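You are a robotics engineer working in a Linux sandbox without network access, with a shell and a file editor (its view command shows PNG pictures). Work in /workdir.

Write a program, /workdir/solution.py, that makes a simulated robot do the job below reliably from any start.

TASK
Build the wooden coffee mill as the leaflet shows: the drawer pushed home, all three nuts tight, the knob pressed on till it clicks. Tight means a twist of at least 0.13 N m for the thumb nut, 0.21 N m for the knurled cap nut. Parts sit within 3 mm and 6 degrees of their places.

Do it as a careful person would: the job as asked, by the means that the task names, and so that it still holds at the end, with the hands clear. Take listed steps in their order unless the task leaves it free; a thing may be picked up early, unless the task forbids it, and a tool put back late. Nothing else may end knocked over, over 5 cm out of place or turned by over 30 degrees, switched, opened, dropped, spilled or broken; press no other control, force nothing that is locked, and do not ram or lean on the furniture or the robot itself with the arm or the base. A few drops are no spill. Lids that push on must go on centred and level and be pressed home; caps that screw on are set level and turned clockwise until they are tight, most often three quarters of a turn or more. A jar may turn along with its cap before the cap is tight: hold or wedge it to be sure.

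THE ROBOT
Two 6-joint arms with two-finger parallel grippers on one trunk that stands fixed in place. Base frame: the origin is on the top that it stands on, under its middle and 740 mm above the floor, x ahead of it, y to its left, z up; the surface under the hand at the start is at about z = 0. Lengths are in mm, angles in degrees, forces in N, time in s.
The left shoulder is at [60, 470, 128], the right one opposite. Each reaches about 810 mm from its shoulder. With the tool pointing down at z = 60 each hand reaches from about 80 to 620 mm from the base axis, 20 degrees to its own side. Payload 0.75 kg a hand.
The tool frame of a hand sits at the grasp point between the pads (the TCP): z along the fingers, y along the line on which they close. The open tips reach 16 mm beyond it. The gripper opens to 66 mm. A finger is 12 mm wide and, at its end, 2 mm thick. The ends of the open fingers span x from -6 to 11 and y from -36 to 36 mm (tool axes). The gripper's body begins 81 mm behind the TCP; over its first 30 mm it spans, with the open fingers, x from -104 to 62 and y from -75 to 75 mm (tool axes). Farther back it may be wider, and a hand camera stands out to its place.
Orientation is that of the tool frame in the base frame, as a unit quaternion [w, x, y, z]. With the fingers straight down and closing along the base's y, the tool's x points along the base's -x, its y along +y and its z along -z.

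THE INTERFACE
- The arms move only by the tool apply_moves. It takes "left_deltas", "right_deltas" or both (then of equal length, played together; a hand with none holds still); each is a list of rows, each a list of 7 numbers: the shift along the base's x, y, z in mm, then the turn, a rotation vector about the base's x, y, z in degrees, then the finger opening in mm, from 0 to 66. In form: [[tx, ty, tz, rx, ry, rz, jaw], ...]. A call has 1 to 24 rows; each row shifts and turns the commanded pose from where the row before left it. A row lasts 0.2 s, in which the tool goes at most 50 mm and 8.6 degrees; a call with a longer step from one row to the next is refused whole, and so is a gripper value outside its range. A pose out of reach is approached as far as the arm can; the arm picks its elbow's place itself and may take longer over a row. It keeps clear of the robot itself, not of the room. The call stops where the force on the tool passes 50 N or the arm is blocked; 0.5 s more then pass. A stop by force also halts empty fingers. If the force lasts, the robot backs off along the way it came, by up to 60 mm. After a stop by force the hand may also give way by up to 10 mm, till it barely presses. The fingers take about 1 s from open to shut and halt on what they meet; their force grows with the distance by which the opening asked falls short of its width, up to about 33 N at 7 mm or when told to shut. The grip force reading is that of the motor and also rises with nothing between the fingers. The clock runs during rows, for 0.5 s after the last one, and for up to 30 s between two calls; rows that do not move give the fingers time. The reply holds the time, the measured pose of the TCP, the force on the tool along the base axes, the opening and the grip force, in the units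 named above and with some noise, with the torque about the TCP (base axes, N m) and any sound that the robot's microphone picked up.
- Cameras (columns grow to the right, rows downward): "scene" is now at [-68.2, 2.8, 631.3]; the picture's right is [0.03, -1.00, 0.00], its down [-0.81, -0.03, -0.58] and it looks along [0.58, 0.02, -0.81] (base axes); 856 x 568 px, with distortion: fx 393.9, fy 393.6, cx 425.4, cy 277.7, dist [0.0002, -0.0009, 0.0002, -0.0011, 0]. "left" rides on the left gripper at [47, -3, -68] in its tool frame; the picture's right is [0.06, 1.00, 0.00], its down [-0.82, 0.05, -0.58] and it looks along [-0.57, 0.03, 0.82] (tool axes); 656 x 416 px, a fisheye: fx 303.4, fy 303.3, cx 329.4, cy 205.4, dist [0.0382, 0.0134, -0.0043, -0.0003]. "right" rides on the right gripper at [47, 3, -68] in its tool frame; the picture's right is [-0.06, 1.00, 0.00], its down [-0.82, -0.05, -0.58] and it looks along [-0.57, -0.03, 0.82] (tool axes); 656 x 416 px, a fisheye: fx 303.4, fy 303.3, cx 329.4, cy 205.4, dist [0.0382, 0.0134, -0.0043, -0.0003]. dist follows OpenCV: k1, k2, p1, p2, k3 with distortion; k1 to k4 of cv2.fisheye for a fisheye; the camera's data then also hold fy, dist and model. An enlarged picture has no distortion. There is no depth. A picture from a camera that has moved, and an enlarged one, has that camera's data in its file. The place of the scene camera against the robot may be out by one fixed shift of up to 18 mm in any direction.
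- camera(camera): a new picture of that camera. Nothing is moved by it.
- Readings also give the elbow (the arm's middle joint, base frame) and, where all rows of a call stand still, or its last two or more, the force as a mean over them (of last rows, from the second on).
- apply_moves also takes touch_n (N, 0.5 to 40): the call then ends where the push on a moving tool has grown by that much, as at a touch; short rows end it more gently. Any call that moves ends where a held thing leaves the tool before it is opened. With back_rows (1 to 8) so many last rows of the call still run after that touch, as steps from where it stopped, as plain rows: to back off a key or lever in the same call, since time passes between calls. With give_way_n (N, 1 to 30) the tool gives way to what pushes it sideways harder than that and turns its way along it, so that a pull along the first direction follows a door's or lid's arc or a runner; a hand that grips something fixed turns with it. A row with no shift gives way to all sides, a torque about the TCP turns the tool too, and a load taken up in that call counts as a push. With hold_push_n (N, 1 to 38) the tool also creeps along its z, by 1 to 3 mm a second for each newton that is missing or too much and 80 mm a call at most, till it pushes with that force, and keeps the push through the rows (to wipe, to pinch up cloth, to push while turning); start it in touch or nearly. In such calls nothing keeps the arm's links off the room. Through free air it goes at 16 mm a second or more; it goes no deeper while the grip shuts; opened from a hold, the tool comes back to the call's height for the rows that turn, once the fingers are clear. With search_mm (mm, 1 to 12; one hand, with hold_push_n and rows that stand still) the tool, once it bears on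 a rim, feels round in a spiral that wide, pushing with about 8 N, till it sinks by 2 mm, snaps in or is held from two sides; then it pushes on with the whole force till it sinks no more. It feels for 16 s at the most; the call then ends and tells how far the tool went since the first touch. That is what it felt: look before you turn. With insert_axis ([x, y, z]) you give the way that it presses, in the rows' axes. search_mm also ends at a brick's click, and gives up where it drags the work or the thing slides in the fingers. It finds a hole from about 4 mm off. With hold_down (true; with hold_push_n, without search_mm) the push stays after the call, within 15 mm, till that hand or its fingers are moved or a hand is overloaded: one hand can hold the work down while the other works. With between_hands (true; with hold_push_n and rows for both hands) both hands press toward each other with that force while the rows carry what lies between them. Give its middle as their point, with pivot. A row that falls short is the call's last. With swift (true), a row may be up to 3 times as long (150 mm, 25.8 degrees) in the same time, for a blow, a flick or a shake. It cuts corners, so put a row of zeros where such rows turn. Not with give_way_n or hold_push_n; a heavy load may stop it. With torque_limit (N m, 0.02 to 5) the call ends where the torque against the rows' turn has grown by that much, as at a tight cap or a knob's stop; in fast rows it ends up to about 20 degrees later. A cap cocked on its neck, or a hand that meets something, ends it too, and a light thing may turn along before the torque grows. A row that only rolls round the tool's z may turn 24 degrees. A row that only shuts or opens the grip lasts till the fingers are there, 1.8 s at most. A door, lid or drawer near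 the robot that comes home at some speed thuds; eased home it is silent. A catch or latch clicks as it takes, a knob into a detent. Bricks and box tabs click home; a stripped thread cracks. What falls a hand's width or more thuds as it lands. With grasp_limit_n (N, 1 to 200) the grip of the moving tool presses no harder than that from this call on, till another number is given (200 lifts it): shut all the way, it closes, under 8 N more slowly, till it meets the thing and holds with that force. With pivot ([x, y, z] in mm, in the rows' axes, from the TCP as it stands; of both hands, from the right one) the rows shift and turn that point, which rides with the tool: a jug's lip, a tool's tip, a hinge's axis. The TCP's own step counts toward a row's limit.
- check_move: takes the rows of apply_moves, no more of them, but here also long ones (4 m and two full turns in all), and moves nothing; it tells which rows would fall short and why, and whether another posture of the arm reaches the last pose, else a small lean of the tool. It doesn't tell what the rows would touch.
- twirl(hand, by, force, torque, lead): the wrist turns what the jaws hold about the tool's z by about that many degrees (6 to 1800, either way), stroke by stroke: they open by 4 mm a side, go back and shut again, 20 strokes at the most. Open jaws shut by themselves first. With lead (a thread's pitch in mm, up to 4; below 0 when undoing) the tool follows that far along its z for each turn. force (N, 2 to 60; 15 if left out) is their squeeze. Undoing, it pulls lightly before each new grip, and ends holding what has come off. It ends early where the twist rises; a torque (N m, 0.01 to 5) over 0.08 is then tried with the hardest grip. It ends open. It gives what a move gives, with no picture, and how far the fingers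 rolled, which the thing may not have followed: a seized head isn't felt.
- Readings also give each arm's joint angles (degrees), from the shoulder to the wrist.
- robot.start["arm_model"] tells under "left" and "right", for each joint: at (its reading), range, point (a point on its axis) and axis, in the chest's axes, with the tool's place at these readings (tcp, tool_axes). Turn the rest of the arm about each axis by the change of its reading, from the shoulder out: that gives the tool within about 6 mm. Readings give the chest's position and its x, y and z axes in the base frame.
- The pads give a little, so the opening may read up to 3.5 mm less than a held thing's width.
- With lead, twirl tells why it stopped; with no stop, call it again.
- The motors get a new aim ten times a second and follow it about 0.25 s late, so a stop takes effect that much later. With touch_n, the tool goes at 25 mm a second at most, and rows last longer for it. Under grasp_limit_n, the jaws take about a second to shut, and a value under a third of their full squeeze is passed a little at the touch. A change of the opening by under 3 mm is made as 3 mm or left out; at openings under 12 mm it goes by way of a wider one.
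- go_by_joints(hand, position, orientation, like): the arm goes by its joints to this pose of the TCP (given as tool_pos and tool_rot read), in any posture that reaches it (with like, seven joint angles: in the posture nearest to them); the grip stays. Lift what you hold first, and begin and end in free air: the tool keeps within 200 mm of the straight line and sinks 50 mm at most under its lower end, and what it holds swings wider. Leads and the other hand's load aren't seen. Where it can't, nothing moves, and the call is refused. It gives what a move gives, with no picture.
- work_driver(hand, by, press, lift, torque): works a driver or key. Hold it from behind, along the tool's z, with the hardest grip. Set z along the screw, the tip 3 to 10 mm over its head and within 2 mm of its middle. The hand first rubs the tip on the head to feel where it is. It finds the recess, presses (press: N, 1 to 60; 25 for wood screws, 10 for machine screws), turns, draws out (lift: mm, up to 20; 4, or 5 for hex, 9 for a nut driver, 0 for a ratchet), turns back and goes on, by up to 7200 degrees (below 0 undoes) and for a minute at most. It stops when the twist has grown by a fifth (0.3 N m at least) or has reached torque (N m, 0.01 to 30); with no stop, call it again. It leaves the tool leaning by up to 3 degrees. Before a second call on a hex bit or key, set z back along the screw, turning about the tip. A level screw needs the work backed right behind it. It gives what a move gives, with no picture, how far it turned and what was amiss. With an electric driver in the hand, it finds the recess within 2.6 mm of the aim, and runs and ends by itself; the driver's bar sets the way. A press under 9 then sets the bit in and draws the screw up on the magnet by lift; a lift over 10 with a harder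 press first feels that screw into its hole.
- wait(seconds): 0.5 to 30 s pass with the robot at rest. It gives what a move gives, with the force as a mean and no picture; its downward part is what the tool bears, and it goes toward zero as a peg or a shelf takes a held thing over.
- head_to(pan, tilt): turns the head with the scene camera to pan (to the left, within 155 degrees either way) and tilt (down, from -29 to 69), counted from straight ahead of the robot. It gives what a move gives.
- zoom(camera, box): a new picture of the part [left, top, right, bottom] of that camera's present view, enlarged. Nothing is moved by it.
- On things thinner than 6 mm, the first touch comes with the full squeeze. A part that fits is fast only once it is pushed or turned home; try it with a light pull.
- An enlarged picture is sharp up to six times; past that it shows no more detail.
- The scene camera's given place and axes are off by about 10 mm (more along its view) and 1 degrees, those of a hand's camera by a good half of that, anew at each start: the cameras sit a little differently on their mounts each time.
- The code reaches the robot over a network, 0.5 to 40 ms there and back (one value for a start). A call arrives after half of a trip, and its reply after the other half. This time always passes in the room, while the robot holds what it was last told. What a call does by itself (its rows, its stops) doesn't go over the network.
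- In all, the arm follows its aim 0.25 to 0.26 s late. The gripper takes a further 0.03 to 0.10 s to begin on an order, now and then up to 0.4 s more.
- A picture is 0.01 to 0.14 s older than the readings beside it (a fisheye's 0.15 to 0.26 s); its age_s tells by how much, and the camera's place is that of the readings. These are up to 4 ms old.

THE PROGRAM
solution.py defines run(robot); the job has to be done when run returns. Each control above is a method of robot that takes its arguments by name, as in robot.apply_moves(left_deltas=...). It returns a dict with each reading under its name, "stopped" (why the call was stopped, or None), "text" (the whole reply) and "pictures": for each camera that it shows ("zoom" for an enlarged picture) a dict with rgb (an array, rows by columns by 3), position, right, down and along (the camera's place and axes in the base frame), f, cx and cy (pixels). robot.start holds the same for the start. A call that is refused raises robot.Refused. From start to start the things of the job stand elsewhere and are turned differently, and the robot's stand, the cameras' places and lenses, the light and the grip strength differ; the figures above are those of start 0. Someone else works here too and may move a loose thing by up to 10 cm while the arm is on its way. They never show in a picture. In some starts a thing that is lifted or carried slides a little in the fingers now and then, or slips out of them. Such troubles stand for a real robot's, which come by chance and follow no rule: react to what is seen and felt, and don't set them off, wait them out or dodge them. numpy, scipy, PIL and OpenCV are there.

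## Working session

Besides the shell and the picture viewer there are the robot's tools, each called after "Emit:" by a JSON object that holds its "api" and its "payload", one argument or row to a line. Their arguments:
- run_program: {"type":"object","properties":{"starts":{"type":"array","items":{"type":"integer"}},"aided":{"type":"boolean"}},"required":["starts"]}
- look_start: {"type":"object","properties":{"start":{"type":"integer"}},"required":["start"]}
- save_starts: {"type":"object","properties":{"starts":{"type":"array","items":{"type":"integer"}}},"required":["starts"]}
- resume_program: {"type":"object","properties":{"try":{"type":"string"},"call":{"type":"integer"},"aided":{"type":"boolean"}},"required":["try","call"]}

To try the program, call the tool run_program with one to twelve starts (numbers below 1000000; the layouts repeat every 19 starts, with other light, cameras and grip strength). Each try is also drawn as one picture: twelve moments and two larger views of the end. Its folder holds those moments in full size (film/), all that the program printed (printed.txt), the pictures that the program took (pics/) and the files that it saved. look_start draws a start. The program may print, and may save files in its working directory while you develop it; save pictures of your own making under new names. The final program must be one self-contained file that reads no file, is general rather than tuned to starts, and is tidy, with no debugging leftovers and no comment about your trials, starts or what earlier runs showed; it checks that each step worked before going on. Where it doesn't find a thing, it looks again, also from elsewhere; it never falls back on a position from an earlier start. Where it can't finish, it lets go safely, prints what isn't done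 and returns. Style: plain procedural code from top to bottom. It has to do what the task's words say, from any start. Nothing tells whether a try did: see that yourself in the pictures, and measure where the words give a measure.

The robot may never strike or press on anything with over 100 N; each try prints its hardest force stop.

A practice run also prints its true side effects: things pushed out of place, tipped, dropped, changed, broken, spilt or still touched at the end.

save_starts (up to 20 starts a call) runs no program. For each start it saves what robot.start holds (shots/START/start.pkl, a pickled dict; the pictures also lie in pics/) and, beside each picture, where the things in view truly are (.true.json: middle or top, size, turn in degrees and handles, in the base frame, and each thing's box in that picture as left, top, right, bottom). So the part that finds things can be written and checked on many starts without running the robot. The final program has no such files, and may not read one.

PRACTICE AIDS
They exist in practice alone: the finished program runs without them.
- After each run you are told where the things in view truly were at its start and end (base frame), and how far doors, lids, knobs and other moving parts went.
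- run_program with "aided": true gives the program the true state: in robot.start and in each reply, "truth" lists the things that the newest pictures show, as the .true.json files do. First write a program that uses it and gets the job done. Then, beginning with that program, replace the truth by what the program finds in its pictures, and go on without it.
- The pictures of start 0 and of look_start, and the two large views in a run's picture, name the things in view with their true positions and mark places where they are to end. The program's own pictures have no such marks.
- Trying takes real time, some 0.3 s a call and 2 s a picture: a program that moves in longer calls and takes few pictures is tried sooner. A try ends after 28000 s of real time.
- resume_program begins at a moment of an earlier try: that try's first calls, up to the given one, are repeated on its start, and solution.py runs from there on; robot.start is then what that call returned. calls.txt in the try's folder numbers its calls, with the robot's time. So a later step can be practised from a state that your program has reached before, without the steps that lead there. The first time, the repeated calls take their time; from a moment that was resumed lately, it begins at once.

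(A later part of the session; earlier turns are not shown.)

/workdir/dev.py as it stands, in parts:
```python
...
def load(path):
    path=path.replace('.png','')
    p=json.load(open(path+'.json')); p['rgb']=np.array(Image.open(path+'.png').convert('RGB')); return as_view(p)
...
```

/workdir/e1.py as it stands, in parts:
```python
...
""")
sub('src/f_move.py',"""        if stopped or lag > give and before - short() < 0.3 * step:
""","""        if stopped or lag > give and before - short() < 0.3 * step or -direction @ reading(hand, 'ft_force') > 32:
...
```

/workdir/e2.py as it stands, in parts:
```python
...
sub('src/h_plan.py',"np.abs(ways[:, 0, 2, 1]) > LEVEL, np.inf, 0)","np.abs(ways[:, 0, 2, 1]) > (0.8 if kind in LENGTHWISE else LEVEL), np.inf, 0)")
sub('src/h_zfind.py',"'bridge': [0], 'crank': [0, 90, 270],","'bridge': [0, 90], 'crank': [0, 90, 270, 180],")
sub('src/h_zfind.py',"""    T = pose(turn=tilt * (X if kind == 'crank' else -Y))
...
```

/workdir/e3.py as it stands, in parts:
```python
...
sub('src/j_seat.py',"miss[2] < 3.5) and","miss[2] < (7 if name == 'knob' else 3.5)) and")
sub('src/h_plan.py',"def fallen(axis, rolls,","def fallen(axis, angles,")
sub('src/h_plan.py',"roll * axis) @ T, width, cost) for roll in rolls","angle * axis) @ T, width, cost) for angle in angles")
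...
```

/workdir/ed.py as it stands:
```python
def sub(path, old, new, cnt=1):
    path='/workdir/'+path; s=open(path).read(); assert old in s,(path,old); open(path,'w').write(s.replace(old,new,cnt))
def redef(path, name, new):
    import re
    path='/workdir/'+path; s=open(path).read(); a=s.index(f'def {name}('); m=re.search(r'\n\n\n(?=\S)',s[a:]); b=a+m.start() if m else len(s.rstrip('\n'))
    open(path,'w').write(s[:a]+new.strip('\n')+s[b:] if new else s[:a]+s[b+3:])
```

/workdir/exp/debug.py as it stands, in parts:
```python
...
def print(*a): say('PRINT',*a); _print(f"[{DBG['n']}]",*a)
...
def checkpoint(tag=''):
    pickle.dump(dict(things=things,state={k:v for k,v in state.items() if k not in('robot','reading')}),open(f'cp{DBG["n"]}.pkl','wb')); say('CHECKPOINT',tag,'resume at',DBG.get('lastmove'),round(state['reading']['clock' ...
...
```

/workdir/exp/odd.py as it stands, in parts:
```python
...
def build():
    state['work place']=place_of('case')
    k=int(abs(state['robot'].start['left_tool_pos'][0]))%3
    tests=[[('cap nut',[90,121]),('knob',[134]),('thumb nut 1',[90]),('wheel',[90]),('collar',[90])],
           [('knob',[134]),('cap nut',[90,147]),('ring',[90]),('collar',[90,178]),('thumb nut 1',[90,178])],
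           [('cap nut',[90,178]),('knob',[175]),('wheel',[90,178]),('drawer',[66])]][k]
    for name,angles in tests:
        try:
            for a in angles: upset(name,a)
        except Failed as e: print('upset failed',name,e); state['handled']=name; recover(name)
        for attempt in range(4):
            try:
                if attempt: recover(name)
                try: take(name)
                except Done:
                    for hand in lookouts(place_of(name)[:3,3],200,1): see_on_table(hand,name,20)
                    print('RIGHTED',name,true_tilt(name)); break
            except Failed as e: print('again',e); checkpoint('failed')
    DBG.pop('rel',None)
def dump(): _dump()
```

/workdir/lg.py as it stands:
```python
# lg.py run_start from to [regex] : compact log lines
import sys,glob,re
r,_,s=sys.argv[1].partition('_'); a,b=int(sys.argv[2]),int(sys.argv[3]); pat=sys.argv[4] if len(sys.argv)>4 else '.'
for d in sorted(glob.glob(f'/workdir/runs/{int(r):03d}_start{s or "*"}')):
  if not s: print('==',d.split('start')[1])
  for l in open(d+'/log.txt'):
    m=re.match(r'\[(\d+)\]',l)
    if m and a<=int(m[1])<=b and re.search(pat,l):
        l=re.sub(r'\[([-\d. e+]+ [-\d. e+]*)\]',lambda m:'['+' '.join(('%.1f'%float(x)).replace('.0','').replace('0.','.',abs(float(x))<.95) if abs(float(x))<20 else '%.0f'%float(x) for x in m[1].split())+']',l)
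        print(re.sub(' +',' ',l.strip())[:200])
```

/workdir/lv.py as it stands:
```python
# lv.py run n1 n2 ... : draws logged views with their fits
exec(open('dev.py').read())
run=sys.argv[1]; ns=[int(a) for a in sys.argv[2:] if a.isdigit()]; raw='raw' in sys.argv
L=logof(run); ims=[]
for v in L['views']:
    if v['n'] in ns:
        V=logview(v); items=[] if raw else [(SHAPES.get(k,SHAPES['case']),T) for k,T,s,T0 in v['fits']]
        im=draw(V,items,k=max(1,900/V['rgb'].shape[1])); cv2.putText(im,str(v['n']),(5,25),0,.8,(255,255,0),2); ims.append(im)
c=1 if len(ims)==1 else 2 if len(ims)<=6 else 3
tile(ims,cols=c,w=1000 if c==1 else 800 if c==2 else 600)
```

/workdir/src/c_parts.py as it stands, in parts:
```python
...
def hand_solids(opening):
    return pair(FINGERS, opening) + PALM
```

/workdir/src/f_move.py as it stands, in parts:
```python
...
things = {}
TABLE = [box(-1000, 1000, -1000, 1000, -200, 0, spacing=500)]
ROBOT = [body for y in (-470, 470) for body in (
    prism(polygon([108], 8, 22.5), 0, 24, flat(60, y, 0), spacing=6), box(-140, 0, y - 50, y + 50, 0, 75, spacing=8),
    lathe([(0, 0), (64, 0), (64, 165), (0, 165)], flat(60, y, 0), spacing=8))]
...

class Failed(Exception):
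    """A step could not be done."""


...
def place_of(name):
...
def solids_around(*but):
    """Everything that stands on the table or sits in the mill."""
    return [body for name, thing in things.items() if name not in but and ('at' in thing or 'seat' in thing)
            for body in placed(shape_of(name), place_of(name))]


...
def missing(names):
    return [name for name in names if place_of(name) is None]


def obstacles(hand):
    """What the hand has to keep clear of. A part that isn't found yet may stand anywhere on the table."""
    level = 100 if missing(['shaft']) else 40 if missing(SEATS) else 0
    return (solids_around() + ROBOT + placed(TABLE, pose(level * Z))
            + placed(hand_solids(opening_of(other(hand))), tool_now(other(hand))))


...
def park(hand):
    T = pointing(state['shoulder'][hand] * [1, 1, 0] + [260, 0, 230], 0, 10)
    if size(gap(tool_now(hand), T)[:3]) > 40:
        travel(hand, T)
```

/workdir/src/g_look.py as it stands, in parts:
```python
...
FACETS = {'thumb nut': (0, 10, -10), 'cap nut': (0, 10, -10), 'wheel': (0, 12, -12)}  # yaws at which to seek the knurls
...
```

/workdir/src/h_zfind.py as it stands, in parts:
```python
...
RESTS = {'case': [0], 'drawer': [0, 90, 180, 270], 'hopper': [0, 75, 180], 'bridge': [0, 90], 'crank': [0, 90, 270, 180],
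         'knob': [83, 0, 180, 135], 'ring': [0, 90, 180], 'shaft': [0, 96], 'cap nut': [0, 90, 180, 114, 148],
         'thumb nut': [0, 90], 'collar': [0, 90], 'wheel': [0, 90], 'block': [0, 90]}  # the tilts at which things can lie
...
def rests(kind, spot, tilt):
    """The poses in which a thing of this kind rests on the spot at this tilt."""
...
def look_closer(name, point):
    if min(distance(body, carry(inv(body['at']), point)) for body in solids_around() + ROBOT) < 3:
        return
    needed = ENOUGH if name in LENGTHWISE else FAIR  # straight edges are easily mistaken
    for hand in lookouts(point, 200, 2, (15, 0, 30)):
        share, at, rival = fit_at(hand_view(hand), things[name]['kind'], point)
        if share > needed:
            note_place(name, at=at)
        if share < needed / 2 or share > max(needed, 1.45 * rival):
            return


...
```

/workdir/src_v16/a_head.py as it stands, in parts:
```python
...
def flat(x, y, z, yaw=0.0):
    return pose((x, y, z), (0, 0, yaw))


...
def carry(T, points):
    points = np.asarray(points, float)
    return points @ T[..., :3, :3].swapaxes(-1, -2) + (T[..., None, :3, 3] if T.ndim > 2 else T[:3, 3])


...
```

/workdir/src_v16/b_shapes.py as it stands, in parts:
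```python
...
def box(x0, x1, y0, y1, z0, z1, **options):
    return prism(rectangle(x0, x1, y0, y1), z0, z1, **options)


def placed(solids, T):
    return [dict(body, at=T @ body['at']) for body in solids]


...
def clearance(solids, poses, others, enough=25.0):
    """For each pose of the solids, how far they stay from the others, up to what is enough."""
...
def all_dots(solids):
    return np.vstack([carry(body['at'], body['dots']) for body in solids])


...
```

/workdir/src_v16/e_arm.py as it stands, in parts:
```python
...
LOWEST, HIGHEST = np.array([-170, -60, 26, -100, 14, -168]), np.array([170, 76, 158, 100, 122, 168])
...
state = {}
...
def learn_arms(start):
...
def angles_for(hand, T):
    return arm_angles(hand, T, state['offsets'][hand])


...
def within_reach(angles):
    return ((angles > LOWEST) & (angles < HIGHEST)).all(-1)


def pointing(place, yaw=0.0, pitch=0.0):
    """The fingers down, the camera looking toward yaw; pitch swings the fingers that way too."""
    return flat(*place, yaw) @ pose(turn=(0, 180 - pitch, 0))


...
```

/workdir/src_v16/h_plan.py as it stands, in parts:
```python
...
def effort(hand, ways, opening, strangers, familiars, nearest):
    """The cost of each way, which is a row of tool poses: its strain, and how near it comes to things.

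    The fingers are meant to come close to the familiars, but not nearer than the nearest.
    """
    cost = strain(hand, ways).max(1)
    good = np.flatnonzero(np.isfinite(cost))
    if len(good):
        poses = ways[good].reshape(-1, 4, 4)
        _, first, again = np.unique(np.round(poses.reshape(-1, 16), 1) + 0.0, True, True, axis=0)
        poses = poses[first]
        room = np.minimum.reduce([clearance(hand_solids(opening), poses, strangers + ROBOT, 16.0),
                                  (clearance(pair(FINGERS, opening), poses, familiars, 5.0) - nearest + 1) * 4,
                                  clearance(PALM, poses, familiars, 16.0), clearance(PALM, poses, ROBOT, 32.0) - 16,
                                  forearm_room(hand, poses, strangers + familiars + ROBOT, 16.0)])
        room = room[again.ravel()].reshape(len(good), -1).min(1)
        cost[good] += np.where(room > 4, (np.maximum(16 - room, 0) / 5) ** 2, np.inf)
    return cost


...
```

View /workdir/m.png

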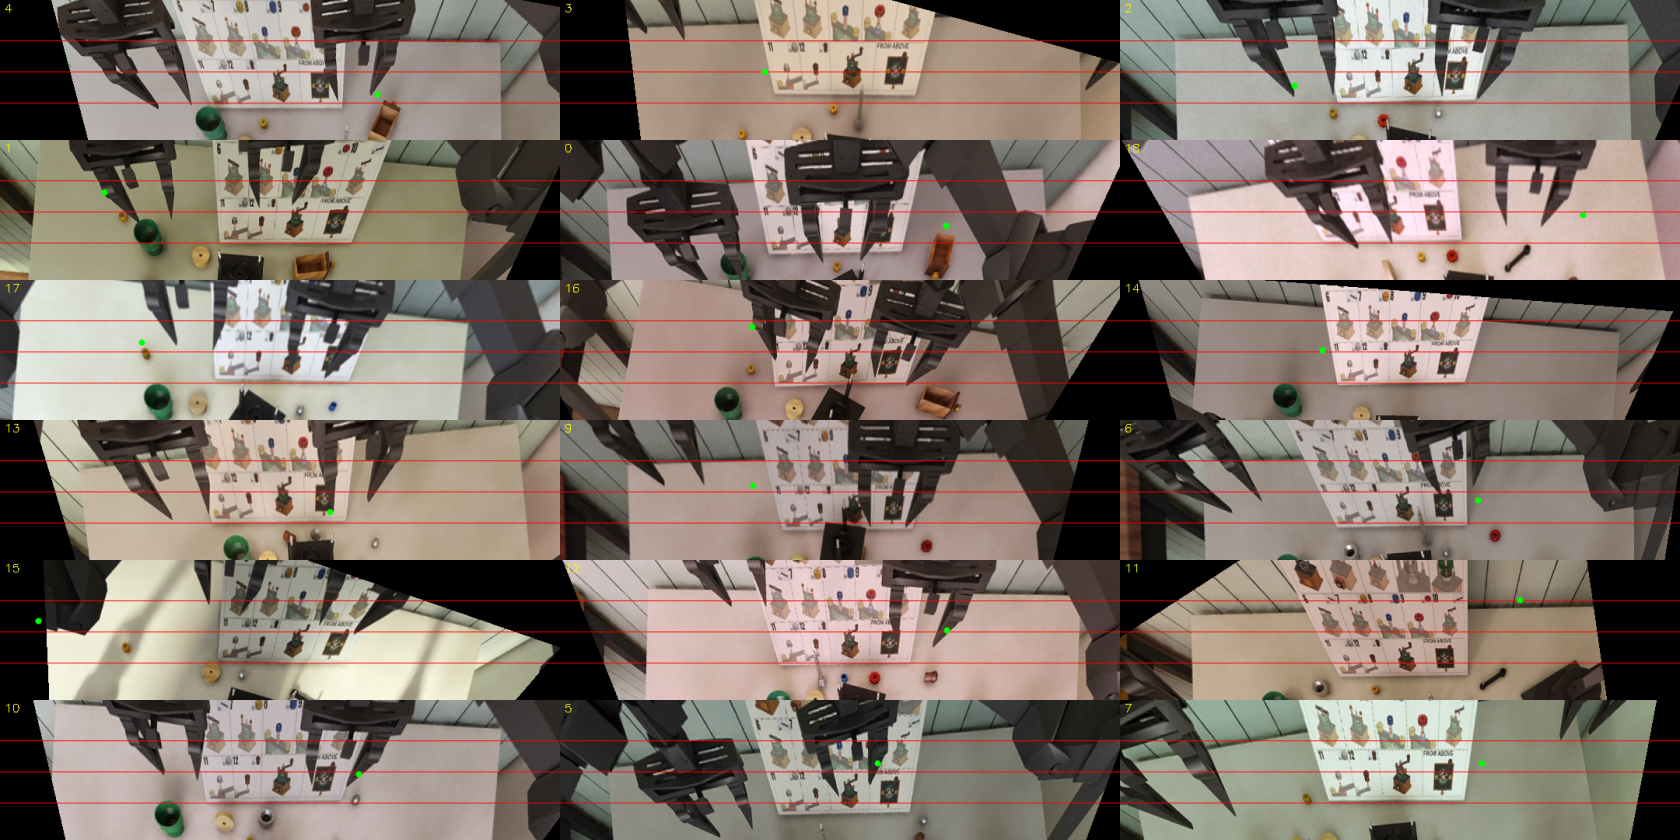

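```bash
cd /workdir && cat > t.py <<'P'
exec(open('dev.py').read())
st=pickle.load(open('shots/1007/start.pkl','rb')); state.update(reading=st); learn_arms(st)
print(LOWEST,HIGHEST,state['links'])
for r,z,p in ((260,230,10),(230,230,10),(215,230,10),(215,230,0),(200,230,0),(220,220,5),(215,210,10)):
    T=pointing(state['shoulder']['left']*[1,1,0]+[r,0,z],0,p); q=angles_for('left',T); d=carry(T,all_dots(hand_solids(66)))
    print(r,z,p,q,within_reach(q),d.max(0).round(),'elbow x',round(60+305*np.sin(np.radians(q[1]))))
P
python3 t.py; sed -n '/^def clearance/,/^def /p' src/b_shapes.py; sed -n '/^def calibrate_arms/,$p' src/g_look.py; cat shots/1015/pics/*scene.true.json | python3 -c "import json,sys; d=json.load(sys.stdin); print([(t['name'],t['centre']) for t in (d if isinstance(d,list) else d['things'])][:3])"; ls -d runs/*_start{8,27,46,65}
```

```text
[-170  -60   26 -100   14 -168] [170  76 158 100 122 168] (305.85213747822655, 300.007249912398, 199.82827627740775)
260 230 10 [  0.   -14.14 103.74   0.    80.4    0.  ] True [412. 548. 480.] elbow x -14
230 230 10 [  0.   -19.98 107.83   0.    82.15   0.  ] True [382. 548. 480.] elbow x -44
215 230 10 [  0.   -22.94 109.69   0.    83.25   0.  ] True [367. 548. 480.] elbow x -59
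215 230 0 [  0.   -16.12 104.61   0.    91.51   0.  ] True [383. 548. 475.] elbow x -25
200 230 0 [  0.   -19.03 106.63   0.    92.41   0.  ] True [368. 548. 475.] elbow x -39
220 220 5 [  0.   -18.57 108.37   0.    85.2    0.  ] True [380. 548. 468.] elbow x -37
215 210 10 [  0.   -23.04 113.57   0.    79.47   0.  ] True [367. 548. 460.] elbow x -59
def clearance(solids, poses, others, enough=25.0):
    """For each pose of the solids, how far they stay from the others, up to what is enough."""
    room = np.full(len(poses), enough)
    middles = np.array([carry(other['at'], (other['low'] + other['high']) / 2) for other in others])
    radii = np.array([size(other['high'] - other['low']) / 2 for other in others])
    for body in solids:
        at, radius = poses @ body['at'], size(body['high'] - body['low']) / 2
        middle = carry(at, [(body['low'] + body['high']) / 2])
        close = np.linalg.norm(middle - middles, axis=-1) < radius + radii + enough
        for k in np.flatnonzero(close.any(0)):
            other, which = others[k], np.flatnonzero(close[:, k] & (room > -3))
            which = which[distance(other, carry(inv(other['at']), middle[which, 0])) < radius + room[which]]
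            if len(which):
                between = inv(other['at']) @ at[which]
                room[which] = np.minimum.reduce([room[which], distance(other, carry(between, body['dots'])).min(1),
                                                 distance(body, carry(inv(between), other['dots'])).min(1)])
    return room


def all_dots(solids):
def calibrate_arms():
    """Looks at the case from several sides: that shows its front, how the readings are off, and how keen the cameras are."""
    sightings, front = [], 0.0
    for hand in HANDS:
        shares = []
        for _ in lookouts(carry(place_of('case'), 70 * Z), 230, 7, hand=hand):
            view = hand_view(hand, dots_of('case'), 15 if shares else 45)
            at, share = fit_near(SHAPES['case'], spun(place_of('case'), [0] if shares else [0, -6, 6]), view,
                                 25 if shares else 70, (30, 30, 30, 5, 5, 5), solids_around('case') + ROBOT)
            if share > ENOUGH:
                shares.append(share)
                front += shows_front(view, at) - shows_front(view, at @ flat(0, 0, 0, 180))
                sightings.append((hand, angles_now(hand), inv(tool_now(hand)) @ at))
                solve_offsets(sightings)
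        if len(shares) < 2:
            raise Failed(f'the {hand} hand does not get to see the case')
        state['keen'][hand] = min(1.0, state['keen'][hand] * np.median(shares) / USUAL)
        say('KEEN', hand, state['keen'][hand], 'front', front)
    if front < 0:
        note_place('case', at=place_of('case') @ flat(0, 0, 0, 180))
[('mill case', [10.0, 131.0, 75.0]), ('burr shaft', [-101.0, 74.0, 53.0]), ('ring burr', [-127.0, 152.0, 7.0])]
runs/029_start8
runs/030_start8
runs/032_start8
runs/035_start27
runs/036_start46
runs/039_start65
```

```bash
cd /workdir && python3 - <<'P'
from ed import *
sub('src/f_move.py','''def obstacles(hand):''','''def walls():
    """Where the room's walls may be: beside the robot, and behind the leaflet, about parallel to it."""
    beside = [box(-1000, 1000, 660, 900, 0, 900, at=flat(0, 0, 0, yaw), spacing=500) for yaw in (0, 180)]
    behind = [box(-1500, 1500, 205, 450, 0, 900, at=flat(0, 0, 0, yaw), spacing=500) for yaw in (-3.5, 3.5)]
    return beside + ([] if missing(['leaflet']) else placed(behind, place_of('leaflet')))


def obstacles(hand):''')
sub('src/f_move.py',"return (solids_around() + ROBOT + placed(TABLE","return (solids_around() + ROBOT + walls() + placed(TABLE")
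sub('src/f_move.py',"[260, 0, 230], 0, 10)","[225, 0, 230], 0, 6)")
sub('src/h_plan.py',"poses, strangers + ROBOT, 16.0)","poses, strangers + ROBOT + walls(), 16.0)")
sub('src/h_zfind.py',"for body in solids_around() + ROBOT) < 3:","for body in solids_around() + ROBOT + walls()) < 3:")
s=open('exp/odd.py').read()
s=s.replace("[90,121]","[90,114]").replace("('drawer',[66])","('cap nut',[90,114]),('hopper',[75])")
s=s.replace("print('again',e); checkpoint('failed')","""
                print('again',e); checkpoint('failed')
                if isinstance(e,Lost): break""")
s=s.replace("except Failed as e: print('upset failed'","except Lost as e: print('LOST',name); continue\n        except Failed as e: print('upset failed'")
open('exp/odd.py','w').write(s)
P
./build.sh exp/debug.py exp/full.py exp/odd.py && python3 chk.py; rm -rf runs/04[45]*/pics; cat > t.py <<'P'
exec(open('dev.py').read())
for k in FACETS: print(k,[len(rests(k,np.zeros(3),t)) for t in RESTS[k]])
things['leaflet']=dict(kind='leaflet',at=flat(500,0,0,-90)); print(clearance(hand_solids(66),np.array([pointing((x,y,200),0,0) for x,y in((560,400),(580,0),(300,560),(300,-560))]),walls(),100.))
P
python3 t.py; python3 lg.py 45_4 1640 1840 'PRINT|relay|FIT_AT (left|right) ring.* 0\.[2-9]|lugs' | cut -c1-150 | head -40
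```

```text
2813 solution.py
unused ['finger_solids', 'finger_screen', 'Image', 'begin', 'restore', 'again']
thumb nut [3, 36]
cap nut [3, 36, 3, 36, 36]
wheel [3, 36]
[-188. -188. -188. -188.]
[1640] FIT_AT left ring [328 386] 0.20 [329 385 19.5] 179
[1640] PRINT UPSET ring 90 seen 179 [(92, [295.0, 392.0, 19.0])]
[1642] lugs 0.0 2.1
[1644] lugs 0.0 3.0
[1644] relay ring inf 94.79420037851186 ['left'] [339 388 26] 102.0
[1646] lugs 0.0 2.2
[1648] lugs 0.0 3.2
[1668] lugs -4.5 2.7
[1670] lugs 0.0 3.9
[1670] relay ring inf 90.08674353899359 ['left'] [354 388 23] 90.05232214825186
[1672] lugs 0.0 3.3
[1674] lugs 0.0 3.3
[1694] lugs -6.0 2.5
[1696] lugs 1.5 3.9
[1696] relay ring inf 90.0901598222341 ['left'] [354 388 23] 90.07043074019059
[1698] lugs 0.0 3.2
[1700] lugs 0.0 2.9
[1719] lugs 7.5 2.2
[1721] lugs 1.5 3.4
[1721] PRINT again no grip brings the ring into the mill
[1725] lugs -1.5 3.0
[1727] lugs 0.0 2.8
[1729] lugs 1.5 3.1
[1729] relay ring inf 90.10890868150811 ['left'] [369 388 23] 90.04457980631855
[1731] lugs 0.0 3.2
[1733] lugs 1.5 3.4
[1741] PRINT again the ring slipped from the fingers
[1759] lugs -30.0 2.0
[1761] lugs 0.0 2.6
[1761] relay ring inf 90.05903201103546 ['left'] [369 388 23] 89.99932607720172
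[1763] lugs 0.0 2.5
[1765] lugs 0.0 2.6
[1785] lugs 13.5 2.6
[1787] lugs 0.0 1.1
[1787] relay ring inf 90.06865216559335 ['left'] [369 389 23] 90.00629665104114
[1789] lugs 0.0 3.0
[1791] lugs 0.0 3.5
[1810] lugs -7.5 1.5
[1812] lugs 0.0 1.2
[1812] relay ring inf 8.310065832673542 ['left'] [362 390 5.5] 14.0
```

```bash
cd /workdir && sed -n '/^def section/,/^def lathe/p;/^def box/,/^def hidden/p' src/b_shapes.py
```

```text
def section(outline, holes=()):
    """A flat shape as a grid of distances from its outline, below zero inside."""
    low = outline.min(0) - 1
    cell = max(0.15, np.ptp(outline, axis=0).max() / 500)
    mask = np.zeros(np.ceil((outline.max(0) + 1 - low) / cell).astype(int)[::-1] + 1, np.uint8)
    for shape, value in [(outline, 1)] + [(hole, 0) for hole in holes]:
        cv2.fillPoly(mask, [np.round((shape - low) / cell * 16).astype(np.int32)], value, shift=4)
    outside, inside = (cv2.distanceTransform(m, cv2.DIST_L2, 5) for m in (1 - mask, mask))
    return (outside - inside + 1) * cell, low, cell


def solid(edges, at, spacing, **shape):
    edges = np.vstack(edges)
    dots = edges[::max(1, round(3 / spacing)), :3]
    return dict(edges=edges, at=at, spacing=spacing, dots=dots, **shape)


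def straight_edge(a, b, face1, face2, fillet, spacing):
    n = int(size(b - a) / spacing + 0.63)
    points = a + (np.arange(n)[:, None] + 0.5) / max(n, 1) * (b - a)
    return np.hstack([points, np.tile(np.r_[unit(b - a), face1, face2, fillet], (n, 1))])


def side_normals(shape):
    """The outward normal of each side of a counter-clockwise shape."""
    sides = unit(np.roll(shape, -1, 0) - shape)
    return np.c_[sides[:, 1], -sides[:, 0]]


def polygon(radii, count, start=0.0, at=(0, 0)):
    """Corners round a point; the radii repeat count times."""
    radii = np.tile(radii, count)
    return heading(start + np.arange(len(radii)) * 360 / len(radii))[:, :2] * radii[:, None] + at


def lathe(corners, at=np.eye(4), spacing=1.0):
def box(x0, x1, y0, y1, z0, z1, **options):
    return prism(rectangle(x0, x1, y0, y1), z0, z1, **options)


def placed(solids, T):
    return [dict(body, at=T @ body['at']) for body in solids]


def distance(body, points):
    """How far points, given in a solid's own frame, are from it; below zero inside."""
    field, low, cell = body['section']
    turned = 'profile' in body
    plane = np.stack([np.hypot(points[..., 0], points[..., 1]), points[..., 2]], -1) if turned else points[..., :2]
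    grid = (plane - low) / cell
    near = np.clip(np.round(grid), 0, np.array(field.shape[::-1]) - 1)
    flat_way = field[near[..., 1].astype(int), near[..., 0].astype(int)]
    flat_way = np.where(flat_way > 0, np.hypot(flat_way, np.linalg.norm(grid - near, axis=-1) * cell), flat_way)
    if turned:
        return flat_way
    up = np.maximum(body['low'][2] - points[..., 2], points[..., 2] - body['high'][2])
    return np.where((flat_way > 0) & (up > 0), np.hypot(flat_way, up), np.maximum(flat_way, up))


def clearance(solids, poses, others, enough=25.0):
    """For each pose of the solids, how far they stay from the others, up to what is enough."""
    room = np.full(len(poses), enough)
    middles = np.array([carry(other['at'], (other['low'] + other['high']) / 2) for other in others])
    radii = np.array([size(other['high'] - other['low']) / 2 for other in others])
    for body in solids:
        at, radius = poses @ body['at'], size(body['high'] - body['low']) / 2
        middle = carry(at, [(body['low'] + body['high']) / 2])
        close = np.linalg.norm(middle - middles, axis=-1) < radius + radii + enough
        for k in np.flatnonzero(close.any(0)):
            other, which = others[k], np.flatnonzero(close[:, k] & (room > -3))
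            which = which[distance(other, carry(inv(other['at']), middle[which, 0])) < radius + room[which]]
            if len(which):
                between = inv(other['at']) @ at[which]
                room[which] = np.minimum.reduce([room[which], distance(other, carry(between, body['dots'])).min(1),
                                                 distance(body, carry(inv(between), other['dots'])).min(1)])
    return room


def all_dots(solids):
    return np.vstack([carry(body['at'], body['dots']) for body in solids])


def flanks(body, eye):
    """The lines along which a turned solid curves out of sight."""
    lines = []
    profile = body['profile']
    for (r0, z0), (r1, z1) in zip(profile, np.roll(profile, -1, 0)):
        if z1 - z0 > 0.01 and r0 + r1 > 0:
            c = (r0 + (r1 - r0) / (z1 - z0) * (eye[2] - z0)) / (size(eye[:2]) + 1e-9)
            if abs(c) < 0.99:
                for side in (-1, 1):
                    out = heading(bearing(eye) + side * np.degrees(np.arccos(c)))
                    lines.append(straight_edge(out * r0 + Z * z0, out * r1 + Z * z1, unit(eye), -unit(eye), 0,
                                               body['spacing']))
    return lines


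def edge_points(solids, eye):
    """For each edge point: its corner, where it shows on its fillet, its tangent, and whether it can show."""
    out = []
    for body in solids:
        at = body['at']
        own_eye = carry(inv(at), eye)
        rows = np.vstack([body['edges']] + (flanks(body, own_eye) if 'profile' in body and 'plain' not in body else []))
        corner, tangent, face1, face2, fillet = np.split(rows, [3, 6, 9, 12], 1)
        sight = own_eye - corner
        front1, front2 = (face1 * sight).sum(1) > 0, (face2 * sight).sum(1) > 0
        graze = unit(np.cross(tangent, sight))
        graze *= np.sign((graze * (face1 + face2)).sum(1, keepdims=True))
        inset = (face1 + face2) / np.maximum(1 + (face1 * face2).sum(1, keepdims=True), 0.1)
        shown = corner + fillet * (np.where((front1 != front2)[:, None], graze, unit(face1 + face2)) - inset)
        shows = (front1 != front2) | (front1 & (fillet[:, 0] < SMOOTH))
        out.append((carry(at, corner), carry(at, shown), tangent @ at[:3, :3].T, shows))
    return [np.concatenate(column) for column in zip(*out)]


def hidden(solids, points, eye):
```

```bash
cd /workdir && python3 - <<'P'
from ed import *
sub('src/b_shapes.py',"""    low = outline.min(0) - 1
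    cell = max(0.15, np.ptp(outline, axis=0).max() / 500)
    mask = np.zeros(np.ceil((outline.max(0) + 1 - low) / cell).astype(int)[::-1] + 1, np.uint8)
""","""    cell = max(0.15, np.ptp(outline, axis=0).max() / 500)
    border = max(1, 2 * cell)
    low = outline.min(0) - border
    mask = np.zeros(np.ceil((outline.max(0) + border - low) / cell).astype(int)[::-1] + 1, np.uint8)
""")
redef('src/f_move.py','walls','''def walls():
    """Where the room's walls may be: beside the robot, and behind the leaflet, about parallel to it."""
    return SIDE_WALLS + ([] if missing(['leaflet']) else placed(BACK_WALLS, place_of('leaflet')))
''')
sub('src/f_move.py',"""

class Failed(""","""SIDE_WALLS = [box(-1000, 1000, 660, 900, 0, 900, at=flat(0, 0, 0, yaw), spacing=200) for yaw in (0, 180)]
BACK_WALLS = [box(-1200, 1200, 203, 600, 0, 900, at=flat(0, 0, 0, yaw), spacing=200) for yaw in (-3.5, 3.5)]


class Failed(""")
P
sed -n 5,22p src/f_move.py; cat >> t.py <<'P'
print(clearance(hand_solids(66),np.array([pointing((x,y,30),0,0) for x,y in((560,400),(580,0),(300,560),(300,-560))]),TABLE,100.))
P
python3 t.py; ./build.sh exp/debug.py exp/full.py exp/odd.py && python3 chk.py
```

```text
things = {}
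TABLE = [box(-1000, 1000, -1000, 1000, -200, 0, spacing=500)]
ROBOT = [body for y in (-470, 470) for body in (
    prism(polygon([108], 8, 22.5), 0, 24, flat(60, y, 0), spacing=6), box(-140, 0, y - 50, y + 50, 0, 75, spacing=8),
    lathe([(0, 0), (64, 0), (64, 165), (0, 165)], flat(60, y, 0), spacing=8))]
ROBOT += [lathe([(0, 0), (54, 0), (54, 8), (49, 8), (49, 50), (42, 75), (0, 75)], spacing=6),
          lathe([(0, 0), *[(25, z) for z in range(0, 621, 20)], (0, 620)], pose((0, 0, 40), (0, -19, 0)), spacing=8)]
SIDE_WALLS = [box(-1000, 1000, 660, 900, 0, 900, at=flat(0, 0, 0, yaw), spacing=200) for yaw in (0, 180)]
BACK_WALLS = [box(-1200, 1200, 203, 600, 0, 900, at=flat(0, 0, 0, yaw), spacing=200) for yaw in (-3.5, 3.5)]


class Failed(Exception):
    """A step could not be done."""


class Lost(Failed):
    """The whole table has been searched for a thing in vain."""

thumb nut [3, 36]
cap nut [3, 36, 3, 36, 36]
wheel [3, 36]
[14.43 14.94 18.44 18.44]
[14. 14. 14. 14.]
2814 solution.py
unused ['finger_solids', 'finger_screen', 'Image', 'begin', 'restore', 'again']
```

Emit:
{"api": "run_program", "payload": {
  "starts": [0,1,2,4,13],
  "aided": true
}}

```text
start 0: the program ran to its end; ended at 855 s after 392 calls; force stops 0; side effects: none; picture: runs/046_start0/film.png
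truly, at the start (base frame, mm): mill case middle [362.0, -84.0, 78.0], turned 114.0 degrees; burr shaft middle [281.0, 112.0, 56.0], turned 138.0 degrees; ring burr middle [194.0, 269.0, 9.0], turned 91.0 degrees; mill hopper middle [511.0, 220.0, 25.0], turned -118.0 degrees; bearing bridge middle [380.0, 194.0, 5.0], turned 107.0 degrees; nylon collar middle [343.0, -357.0, 6.0], turned -111.0 degrees; notched wheel middle [197.0, 53.0, 4.0], turned 173.0 degrees; mill crank middle [176.0, -228.0, 12.0], turned 77.0 degrees; mill drawer middle [504.0, -402.0, 20.0], turned -108.0 degrees; thumb nut middle [388.0, 295.0, 6.0], turned 55.0 degrees; thumb nut middle [515.0, -85.0, 6.0], turned -132.0 degrees; knurled cap nut middle [487.0, -142.0, 9.0], turned 137.0 degrees; crank knob middle [272.0, 50.0, 14.0], turned 156.0 degrees; shaft block middle [452.0, 61.0, 8.0], turned -92.0 degrees; leaflet middle [660.0, -91.0, 132.0], turned -93.0 degrees
truly, at the end (base frame, mm): 
[94] survey off: ['leaflet 11', 'drawer 8', 'hopper 7', 'collar 7', 'thumb nut 1 6', 'thumb nut 2 7', 'block 6'] case [-1.13 -4.71 -0.74] 482 s
[129] UPSET cap nut 90 seen 90 [(90, [195.0, -103.0, 11.0])]
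[162] UPSET cap nut 114 seen 115 [(113, [194.0, -103.0, 11.0])]
[204] RIGHTED cap nut [(0, [179.0, -85.0, 9.0])]
[204] upset failed knob no upset
[223] again no grip brings the knob into the mill
[262] RIGHTED knob [(0, [171.0, 144.0, 19.0])]
[290] UPSET thumb nut 1 90 seen 91 [(0, [389.0, 294.0, 34.0]), (90, [397.0, 304.0, 10.0]), (0, [515.0, -85.0, 6.0])]
[313] RIGHTED thumb nut 1 [(165, [402.0, 302.0, 9.0]), (0, [515.0, -85.0, 6.0])]
[313] upset failed wheel no upset
[321] RIGHTED wheel [(0, [197.0, 53.0, 4.0])]
[349] UPSET collar 90 seen 90 [(0, [343.0, -357.0, 6.0])]
[391] RIGHTED collar [(0, [343.0, -357.0, 6.0])]
[391] The mill is built.
[392] real time 1332 {'apply_moves': (234, 594), 'head_to': (9, 11), 'go_by_joints': (21, 20), 'zoom': (104, 226), 'camera': (24, 31)} began 03:37:45

start 1: the program ran to its end; ended at 579 s after 316 calls; force stops 0; side effects: none; picture: runs/046_start1/film.png
truly, at the start (base frame, mm): mill case middle [301.0, -37.0, 73.0], turned -100.0 degrees; burr shaft middle [83.0, 108.0, 50.0], turned -167.0 degrees; ring burr middle [338.0, 248.0, 4.0], turned 170.0 degrees; mill hopper middle [478.0, 229.0, 20.0], turned -78.0 degrees; bearing bridge middle [165.0, -2.0, 0.0], turned 139.0 degrees; nylon collar middle [317.0, 94.0, 1.0], turned -74.0 degrees; notched wheel middle [156.0, -95.0, -1.0], turned 166.0 degrees; mill crank middle [259.0, -141.0, 7.0], turned -177.0 degrees; mill drawer middle [349.0, -273.0, 15.0], turned 1.0 degrees; thumb nut middle [574.0, 317.0, 1.0], turned -109.0 degrees; thumb nut middle [140.0, 198.0, 1.0], turned -82.0 degrees; knurled cap nut middle [134.0, -271.0, 4.0], turned 64.0 degrees; crank knob middle [212.0, -409.0, 9.0], turned 32.0 degrees; leaflet middle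 [544.0, -204.0, 127.0], turned -95.0 degrees; shaft block middle [423.0, 77.0, 3.0], turned -100.0 degrees
truly, at the end (base frame, mm): 
[68] survey off: ['leaflet 8'] case [-0.1   0.24 -0.21] 288 s
[79] upset failed cap nut the fingers do not get round the cap nut
[86] RIGHTED cap nut [(0, [134.0, -271.0, 4.0])]
[114] UPSET knob 134 seen 135 [(135, [29.0, -164.0, 14.0])]
[158] RIGHTED knob [(0, [56.0, -154.0, 14.0])]
[188] UPSET thumb nut 1 90 seen 91 [(0, [574.0, 317.0, 1.0]), (1, [575.0, 318.0, 30.0]), (57, [448.0, 355.0, 328.0]), (90, [453.0, 359.0, 5.0]), (0, [140.0, 198.0, 1.0])]
[210] RIGHTED thumb nut 1 [(0, [574.0, 317.0, 1.0]), (1, [575.0, 318.0, 30.0]), (57, [448.0, 355.0, 328.0]), (167, [453.0, 357.0, 3.0]), (0, [140.0, 198.0, 1.0])]
[240] UPSET wheel 90 seen 90 [(0, [156.0, -95.0, -1.0])]
[263] RIGHTED wheel [(0, [156.0, -95.0, -1.0])]
[293] UPSET collar 90 seen 90 [(0, [317.0, 94.0, 1.0])]
[315] RIGHTED collar [(0, [317.0, 94.0, 1.0])]
[315] The mill is built.
[316] real time 848 {'zoom': (80, 130), 'camera': (14, 17), 'apply_moves': (190, 455), 'head_to': (8, 10), 'go_by_joints': (24, 21)} began 03:37:44

start 2: the program ran to its end; ended at 903 s after 384 calls; force stops 0; side effects: none; picture: runs/046_start2/film.png
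truly, at the start (base frame, mm): mill case middle [353.0, 4.0, 73.0], turned -104.0 degrees; burr shaft middle [165.0, 131.0, 50.0], turned -166.0 degrees; ring burr middle [410.0, 223.0, 4.0], turned 71.0 degrees; mill hopper middle [357.0, 414.0, 20.0], turned 90.0 degrees; bearing bridge middle [154.0, -39.0, 0.0], turned 97.0 degrees; nylon collar middle [210.0, 58.0, 1.0], turned -100.0 degrees; notched wheel middle [513.0, 77.0, -1.0], turned -146.0 degrees; mill crank middle [339.0, -300.0, 7.0], turned 158.0 degrees; mill drawer middle [103.0, -203.0, 15.0], turned -112.0 degrees; thumb nut middle [534.0, 230.0, 1.0], turned 40.0 degrees; thumb nut middle [348.0, 243.0, 1.0], turned -163.0 degrees; knurled cap nut middle [534.0, -91.0, 4.0], turned -149.0 degrees; crank knob middle [231.0, -362.0, 9.0], turned -105.0 degrees; shaft block middle [431.0, 149.0, 3.0], turned -88.0 degrees; leaflet middle [671.0, 9.0, 127.0], turned -89.0 degrees
truly, at the end (base frame, mm): 
[79] survey off: ['leaflet 6'] case [-0.92  0.58  0.45] 323 s
[112] UPSET cap nut 90 seen 87 [(90, [420.0, -252.0, 6.0])]
[148] UPSET cap nut 178 seen 0 [(178, [420.0, -254.0, 4.0])]
[150] RIGHTED cap nut [(178, [420.0, -254.0, 4.0])]
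[150] upset failed knob no upset
[179] RIGHTED knob [(82, [231.0, -362.0, 9.0])]
[209] UPSET wheel 90 seen 90 [(0, [513.0, 77.0, -1.0])]
[209] upset failed wheel no upset
[236] RIGHTED wheel [(0, [513.0, 77.0, -1.0])]
[271] UPSET cap nut 90 seen 89 [(89, [354.0, -225.0, 6.0])]
[303] UPSET cap nut 114 seen 114 [(114, [419.0, -258.0, 6.0])]
[307] again the cap nut is not where it was
[331] RIGHTED cap nut [(114, [419.0, -258.0, 6.0])]
[360] UPSET hopper 75 seen 75 [(0, [357.0, 414.0, 20.0])]
[383] RIGHTED hopper [(0, [357.0, 414.0, 20.0])]
[383] The mill is built.
[384] real time 1419 {'camera': (26, 31), 'head_to': (11, 10), 'zoom': (117, 281), 'go_by_joints': (19, 17), 'apply_moves': (211, 542)} began 03:37:42

start 4: the program ran to its end; ended at 1556 s after 833 calls; force stops 0; side effects: none; picture: runs/046_start4/film.png
truly, at the start (base frame, mm): mill case middle [283.0, 98.0, 70.0], turned -109.0 degrees; burr shaft middle [378.0, -143.0, 48.0], turned 95.0 degrees; ring burr middle [350.0, 287.0, 2.0], turned -151.0 degrees; mill hopper middle [502.0, 252.0, 17.0], turned 163.0 degrees; bearing bridge middle [88.0, 93.0, -3.0], turned -30.0 degrees; nylon collar middle [143.0, -343.0, -1.0], turned -37.0 degrees; notched wheel middle [94.0, -219.0, -3.0], turned -13.0 degrees; mill crank middle [316.0, -104.0, 5.0], turned 66.0 degrees; mill drawer middle [459.0, -283.0, 12.0], turned 57.0 degrees; thumb nut middle [512.0, 99.0, -1.0], turned -123.0 degrees; thumb nut middle [267.0, 303.0, -1.0], turned 131.0 degrees; knurled cap nut middle [330.0, -296.0, 2.0], turned -113.0 degrees; crank knob middle [156.0, -136.0, 6.0], turned 92.0 degrees; shaft block middle [443.0, 166.0, 0.0], turned -97.0 degrees; leaflet middle [657.0, 39.0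, 125.0], turned -97.0 degrees
truly, at the end (base frame, mm): mill case middle [283.0, 98.0, 70.0], turned -109.0 degrees; burr shaft middle [378.0, -143.0, 48.0], turned 95.0 degrees; ring burr middle [324.0, 392.0, 2.0], turned -60.0 degrees; mill hopper middle [502.0, 252.0, 17.0], turned 163.0 degrees; bearing bridge middle [88.0, 93.0, -3.0], turned -30.0 degrees; nylon collar middle [29.0, -164.0, 2.0], turned 15.0 degrees; notched wheel middle [94.0, -219.0, -3.0], turned -13.0 degrees; mill crank middle [316.0, -104.0, 5.0], turned 66.0 degrees; mill drawer middle [459.0, -283.0, 12.0], turned 57.0 degrees; thumb nut middle [512.0, 99.0, -1.0], turned -123.0 degrees; thumb nut middle [417.0, 348.0, -1.0], turned 14.0 degrees; knurled cap nut middle [226.0, -164.0, 2.0], turned -12.0 degrees; crank knob middle [144.0, -112.0, 11.0], turned 41.0 degrees; shaft block middle [443.0, 166.0, 0.0], turned -97.0 degrees
[70] survey off: ['drawer 6'] case [ 2.29 -1.15  0.23] 292 s
[72] upset failed knob the knob is not where it was
[105] again no grip brings the knob into the mill
[136] RIGHTED knob [(0, [144.0, -112.0, 11.0])]
[169] UPSET cap nut 90 seen 87 [(89, [296.0, -240.0, 3.0])]
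[202] UPSET cap nut 147 seen 149 [(149, [221.0, -168.0, 2.0])]
[222] again the cap nut is not where it was
[292] RIGHTED cap nut [(0, [226.0, -164.0, 2.0])]
[330] UPSET ring 90 seen 179 [(180, [325.0, 381.0, 2.0])]
[359] again the ring is not where it was
[406] again the ring is not where it was
[483] RIGHTED ring [(0, [324.0, 392.0, 2.0])]
[511] UPSET collar 90 seen 90 [(90, [30.0, -163.0, 2.0])]
[511] upset failed collar no upset
[576] again no grip brings the collar into the mill
[643] again no grip brings the collar into the mill
[708] again no grip brings the collar into the mill
[774] again no grip brings the collar into the mill
[804] UPSET thumb nut 1 90 seen 90 [(0, [268.0, 301.0, -1.0]), (0, [268.0, 303.0, 25.0]), (0, [512.0, 99.0, -1.0]), (90, [414.0, 346.0, 3.0])]
[804] upset failed thumb nut 1 no upset
[832] RIGHTED thumb nut 1 [(0, [268.0, 301.0, -1.0]), (0, [268.0, 303.0, 25.0]), (14, [417.0, 348.0, 43.0]), (0, [512.0, 99.0, -1.0]), (0, [417.0, 348.0, -1.0])]
[832] The mill is built.
[833] real time 2217 {'go_by_joints': (52, 48), 'zoom': (196, 351), 'camera': (36, 43), 'apply_moves': (536, 1169), 'head_to': (13, 13)} began 03:37:44

start 13: the program ran to its end; ended at 1017 s after 463 calls; force stops 0; side effects: none; picture: runs/046_start13/film.png
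truly, at the start (base frame, mm): mill case middle [351.0, -136.0, 72.0], turned -98.0 degrees; burr shaft middle [157.0, -209.0, 49.0], turned -136.0 degrees; ring burr middle [479.0, -179.0, 3.0], turned 106.0 degrees; mill hopper middle [458.0, 65.0, 19.0], turned -11.0 degrees; bearing bridge middle [168.0, -1.0, -1.0], turned -20.0 degrees; nylon collar middle [364.0, -37.0, 0.0], turned 113.0 degrees; notched wheel middle [219.0, -76.0, -2.0], turned -93.0 degrees; mill crank middle [330.0, -311.0, 6.0], turned -166.0 degrees; mill drawer middle [253.0, -463.0, 14.0], turned 54.0 degrees; thumb nut middle [254.0, 112.0, 0.0], turned -112.0 degrees; thumb nut middle [267.0, 49.0, 0.0], turned 172.0 degrees; knurled cap nut middle [427.0, -359.0, 3.0], turned 146.0 degrees; crank knob middle [488.0, -98.0, 8.0], turned 33.0 degrees; shaft block middle [436.0, -17.0, 2.0], turned -96.0 degrees; leaflet middle [651.0, -95.0, 126.0], turned -101.0 degrees
truly, at the end (base frame, mm): mill case middle [351.0, -136.0, 72.0], turned -98.0 degrees; burr shaft middle [157.0, -209.0, 49.0], turned -136.0 degrees; ring burr middle [35.0, -168.0, 3.0], turned 47.0 degrees; mill hopper middle [458.0, 65.0, 19.0], turned -11.0 degrees; bearing bridge middle [168.0, -1.0, -1.0], turned -20.0 degrees; nylon collar middle [95.0, -107.0, 0.0], turned 60.0 degrees; notched wheel middle [219.0, -76.0, -2.0], turned -93.0 degrees; mill crank middle [330.0, -311.0, 6.0], turned -166.0 degrees; mill drawer middle [253.0, -463.0, 14.0], turned 54.0 degrees; thumb nut middle [254.0, 112.0, 0.0], turned -112.0 degrees; thumb nut middle [169.0, 134.0, 0.0], turned -59.0 degrees; knurled cap nut middle [408.0, -375.0, 3.0], turned 180.0 degrees; crank knob middle [470.0, -290.0, 13.0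], turned -76.0 degrees
[99] survey off: ['leaflet 10'] case [-4.27  0.66 -0.37] 363 s
[99] upset failed knob no upset
[118] again no grip brings the knob into the mill
[147] RIGHTED knob [(0, [470.0, -290.0, 13.0])]
[180] UPSET cap nut 90 seen 87 [(89, [409.0, -374.0, 5.0])]
[215] UPSET cap nut 147 seen 149 [(149, [408.0, -377.0, 4.0])]
[237] again the cap nut is not where it was
[276] RIGHTED cap nut [(0, [408.0, -375.0, 3.0])]
[312] UPSET ring 90 seen 90 [(90, [77.0, -117.0, 17.0])]
[342] RIGHTED ring [(0, [35.0, -168.0, 3.0])]
[371] UPSET collar 90 seen 90 [(90, [97.0, -112.0, 4.0])]
[371] upset failed collar no upset
[400] RIGHTED collar [(0, [95.0, -107.0, 0.0])]
[429] UPSET thumb nut 1 90 seen 91 [(0, [267.0, 48.0, 0.0]), (0, [267.0, 49.0, 30.0]), (0, [254.0, 112.0, 0.0]), (90, [169.0, 135.0, 4.0])]
[429] upset failed thumb nut 1 no upset
[462] RIGHTED thumb nut 1 [(0, [267.0, 48.0, 0.0]), (0, [267.0, 49.0, 30.0]), (19, [166.0, 133.0, 45.0]), (0, [254.0, 112.0, 0.0]), (0, [169.0, 134.0, 0.0])]
[462] The mill is built.
[463] real time 1506 {'apply_moves': (267, 687), 'head_to': (18, 34), 'camera': (33, 41), 'zoom': (124, 264), 'go_by_joints': (21, 21)} began 03:38:05
```

```bash
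cd /workdir && python3 lg.py 46_4 511 645 'relay|PRINT' | cut -c1-150; python3 lg.py 46_4 70 73 | cut -c1-150 | tail -5;  python3 lg.py 46_2 138 150 'FIT_AT|fit cap' | cut -c1-150 | tail -16; python3 lg.py 46_2 303 331 'relay|PRINT|fit cap' | cut -c1-150 | tail -12; python3 lg.py 46_1 69 80 'move|PRINT' | cut -c1-150; python3 lv.py 46_2 145 146 148 150 raw
```

```text
[511] PRINT UPSET collar 90 seen 90 [(90, [30.0, -163.0, 2.0])]
[511] PRINT upset failed collar no upset
[517] relay collar inf 90.07441893383344 ['right'] [32 -171 10.4] 89.96349684876957
[537] relay collar inf 90.30636473585785 ['right'] [32 -171 10.4] 89.99999999999962
[557] relay collar inf 90.30809259783834 ['right'] [32 -171 10.4] 89.99999999999946
[576] PRINT again no grip brings the collar into the mill
[583] relay collar inf 90.15069906659912 ['right'] [32 -171 10.4] 90.03987469457122
[603] relay collar inf 90.2995097405994 ['right'] [32 -171 10.4] 89.99999999999982
[624] relay collar inf 90.31542360745254 ['right'] [32 -171 10.4] 89.99999999999957
[643] PRINT again no grip brings the collar into the mill
[70] CHECKPOINT surveyed resume at 68 150.9
[71] move right 12 cmd [-136 205 -34] got [-135 203 -39] at [159 -118 78] F [-3.3 -10.7 -1.1] gap 44.1
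[72] fit knob share 0.00 moved [-.2 -.2 0 0 0 .3] 0.3s
[72] PRINT upset failed knob the knob is not where it was
[73] move right 15 cmd [127 -353 148] got [128 -354 152] at [286 -471 230] F [6.7 -.2 4.3] gap 44.1
[148] fit cap nut share 0.05 moved [7.3 -8.1 .3 .1 .2 27] 0.6s
[148] fit cap nut share 0.17 moved [5.9 5.6 .5 .3 -.6 48] 0.6s
[148] fit cap nut share 0.37 moved [-.3 -.2 -0 8.5 -8.2 2.1] 0.4s
[148] fit cap nut share 0.46 moved [.8 .1 .2 -.2 -.2 3.1] 0.4s
[148] fit cap nut share 0.16 moved [-4.1 6.8 -.3 -.2 .1 72] 0.6s
[148] fit cap nut share 0.23 moved [-1.3 -1.2 .4 -0 -.7 21] 0.6s
[148] fit cap nut share 0.13 moved [1.1 -0 -.1 -0 .1 -5.6] 0.6s
[148] fit cap nut share 0.15 moved [1.5 5.1 -.5 -.4 .5 34] 0.6s
[148] fit cap nut share 0.21 moved [.1 -.5 .5 3.5 -8.7 -2] 0.4s
[148] fit cap nut share 0.12 moved [-2.1 2.2 -1.8 .2 -.2 -6.5] 0.6s
[148] fit cap nut share 0.05 moved [8.7 -3.7 .2 .4 0 57] 0.6s
[148] fit cap nut share 0.11 moved [-0 0 -0 -.1 -0 -4.6] 0.6s
[148] fit cap nut share 0.12 moved [3.8 -.6 -.1 .8 .9 36] 0.5s
[148] fit cap nut share 0.12 moved [-.1 .1 -.2 -.2 .6 -.3] 0.4s
[148] FIT_AT right cap nut [419 -254] 0.00 [412 -247 .1] 0
[150] fit cap nut share 0.23 moved [-.5 -.1 .6 -.1 0 .1] 0.9s
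[329] fit cap nut share 0.09 moved [-.6 1.3 -.4 .5 .6 1.6] 0.7s
[329] fit cap nut share 0.15 moved [.4 -2.2 .8 -.3 -.2 11.3] 0.7s
[329] fit cap nut share 0.09 moved [8.6 -7.5 .1 -.1 .4 32] 0.7s
[329] fit cap nut share 0.08 moved [.7 1.1 .1 .2 -.3 -3.1] 0.7s
[329] fit cap nut share 0.12 moved [.3 -.5 .6 .1 -.1 0] 0.5s
[329] fit cap nut share 0.07 moved [1.1 .4 .2 0 .7 -7.5] 0.7s
[329] fit cap nut share 0.11 moved [.7 .2 -.5 -.1 .2 5.3] 0.6s
[329] fit cap nut share 0.10 moved [.1 -1.3 -.2 -.4 -.2 -1.6] 0.7s
[329] fit cap nut share 0.09 moved [1 -1.4 -.2 .4 .4 -7.4] 0.6s
[329] fit cap nut share 0.12 moved [-.2 .3 -.3 -.2 .2 .6] 0.5s
[331] fit cap nut share 0.23 moved [-.5 -.4 .3 -.1 .1 -.4] 1.0s
[331] PRINT RIGHTED cap nut [(114, [419.0, -258.0, 6.0])]
[70] move right 25 cmd [14.8 -20 -48] got [16.4 -22 -49] at [90 -282 65] F [-3.1 2.9 2.4] gap 37.1
[71] fit cap nut share 0.25 moved [-1.5 -.3 -.6 .2 -0 -.2] 0.6s
[74] move right 4 cmd [21 3.7 -26] got [10.6 1.9 -15.4] at [101 -280 49] F [.8 -4.4 -1.4] gap 37.1
[75] fit cap nut share 0.24 moved [-.1 -.6 -.1 0 0 -.2] 0.5s
[78] move right 5 cmd [9.7 -1.5 -11] got [1.1 1.4 -2] at [102 -278 47] F [4.3 -4.6 .1] gap 37.1
[79] PRINT upset failed cap nut the fingers do not get round the cap nut
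[80] move right 23 cmd [165 174 179] got [163 176 175] at [264 -103 222] F [-4.7 -7.8 -5.5] gap 37.1
```

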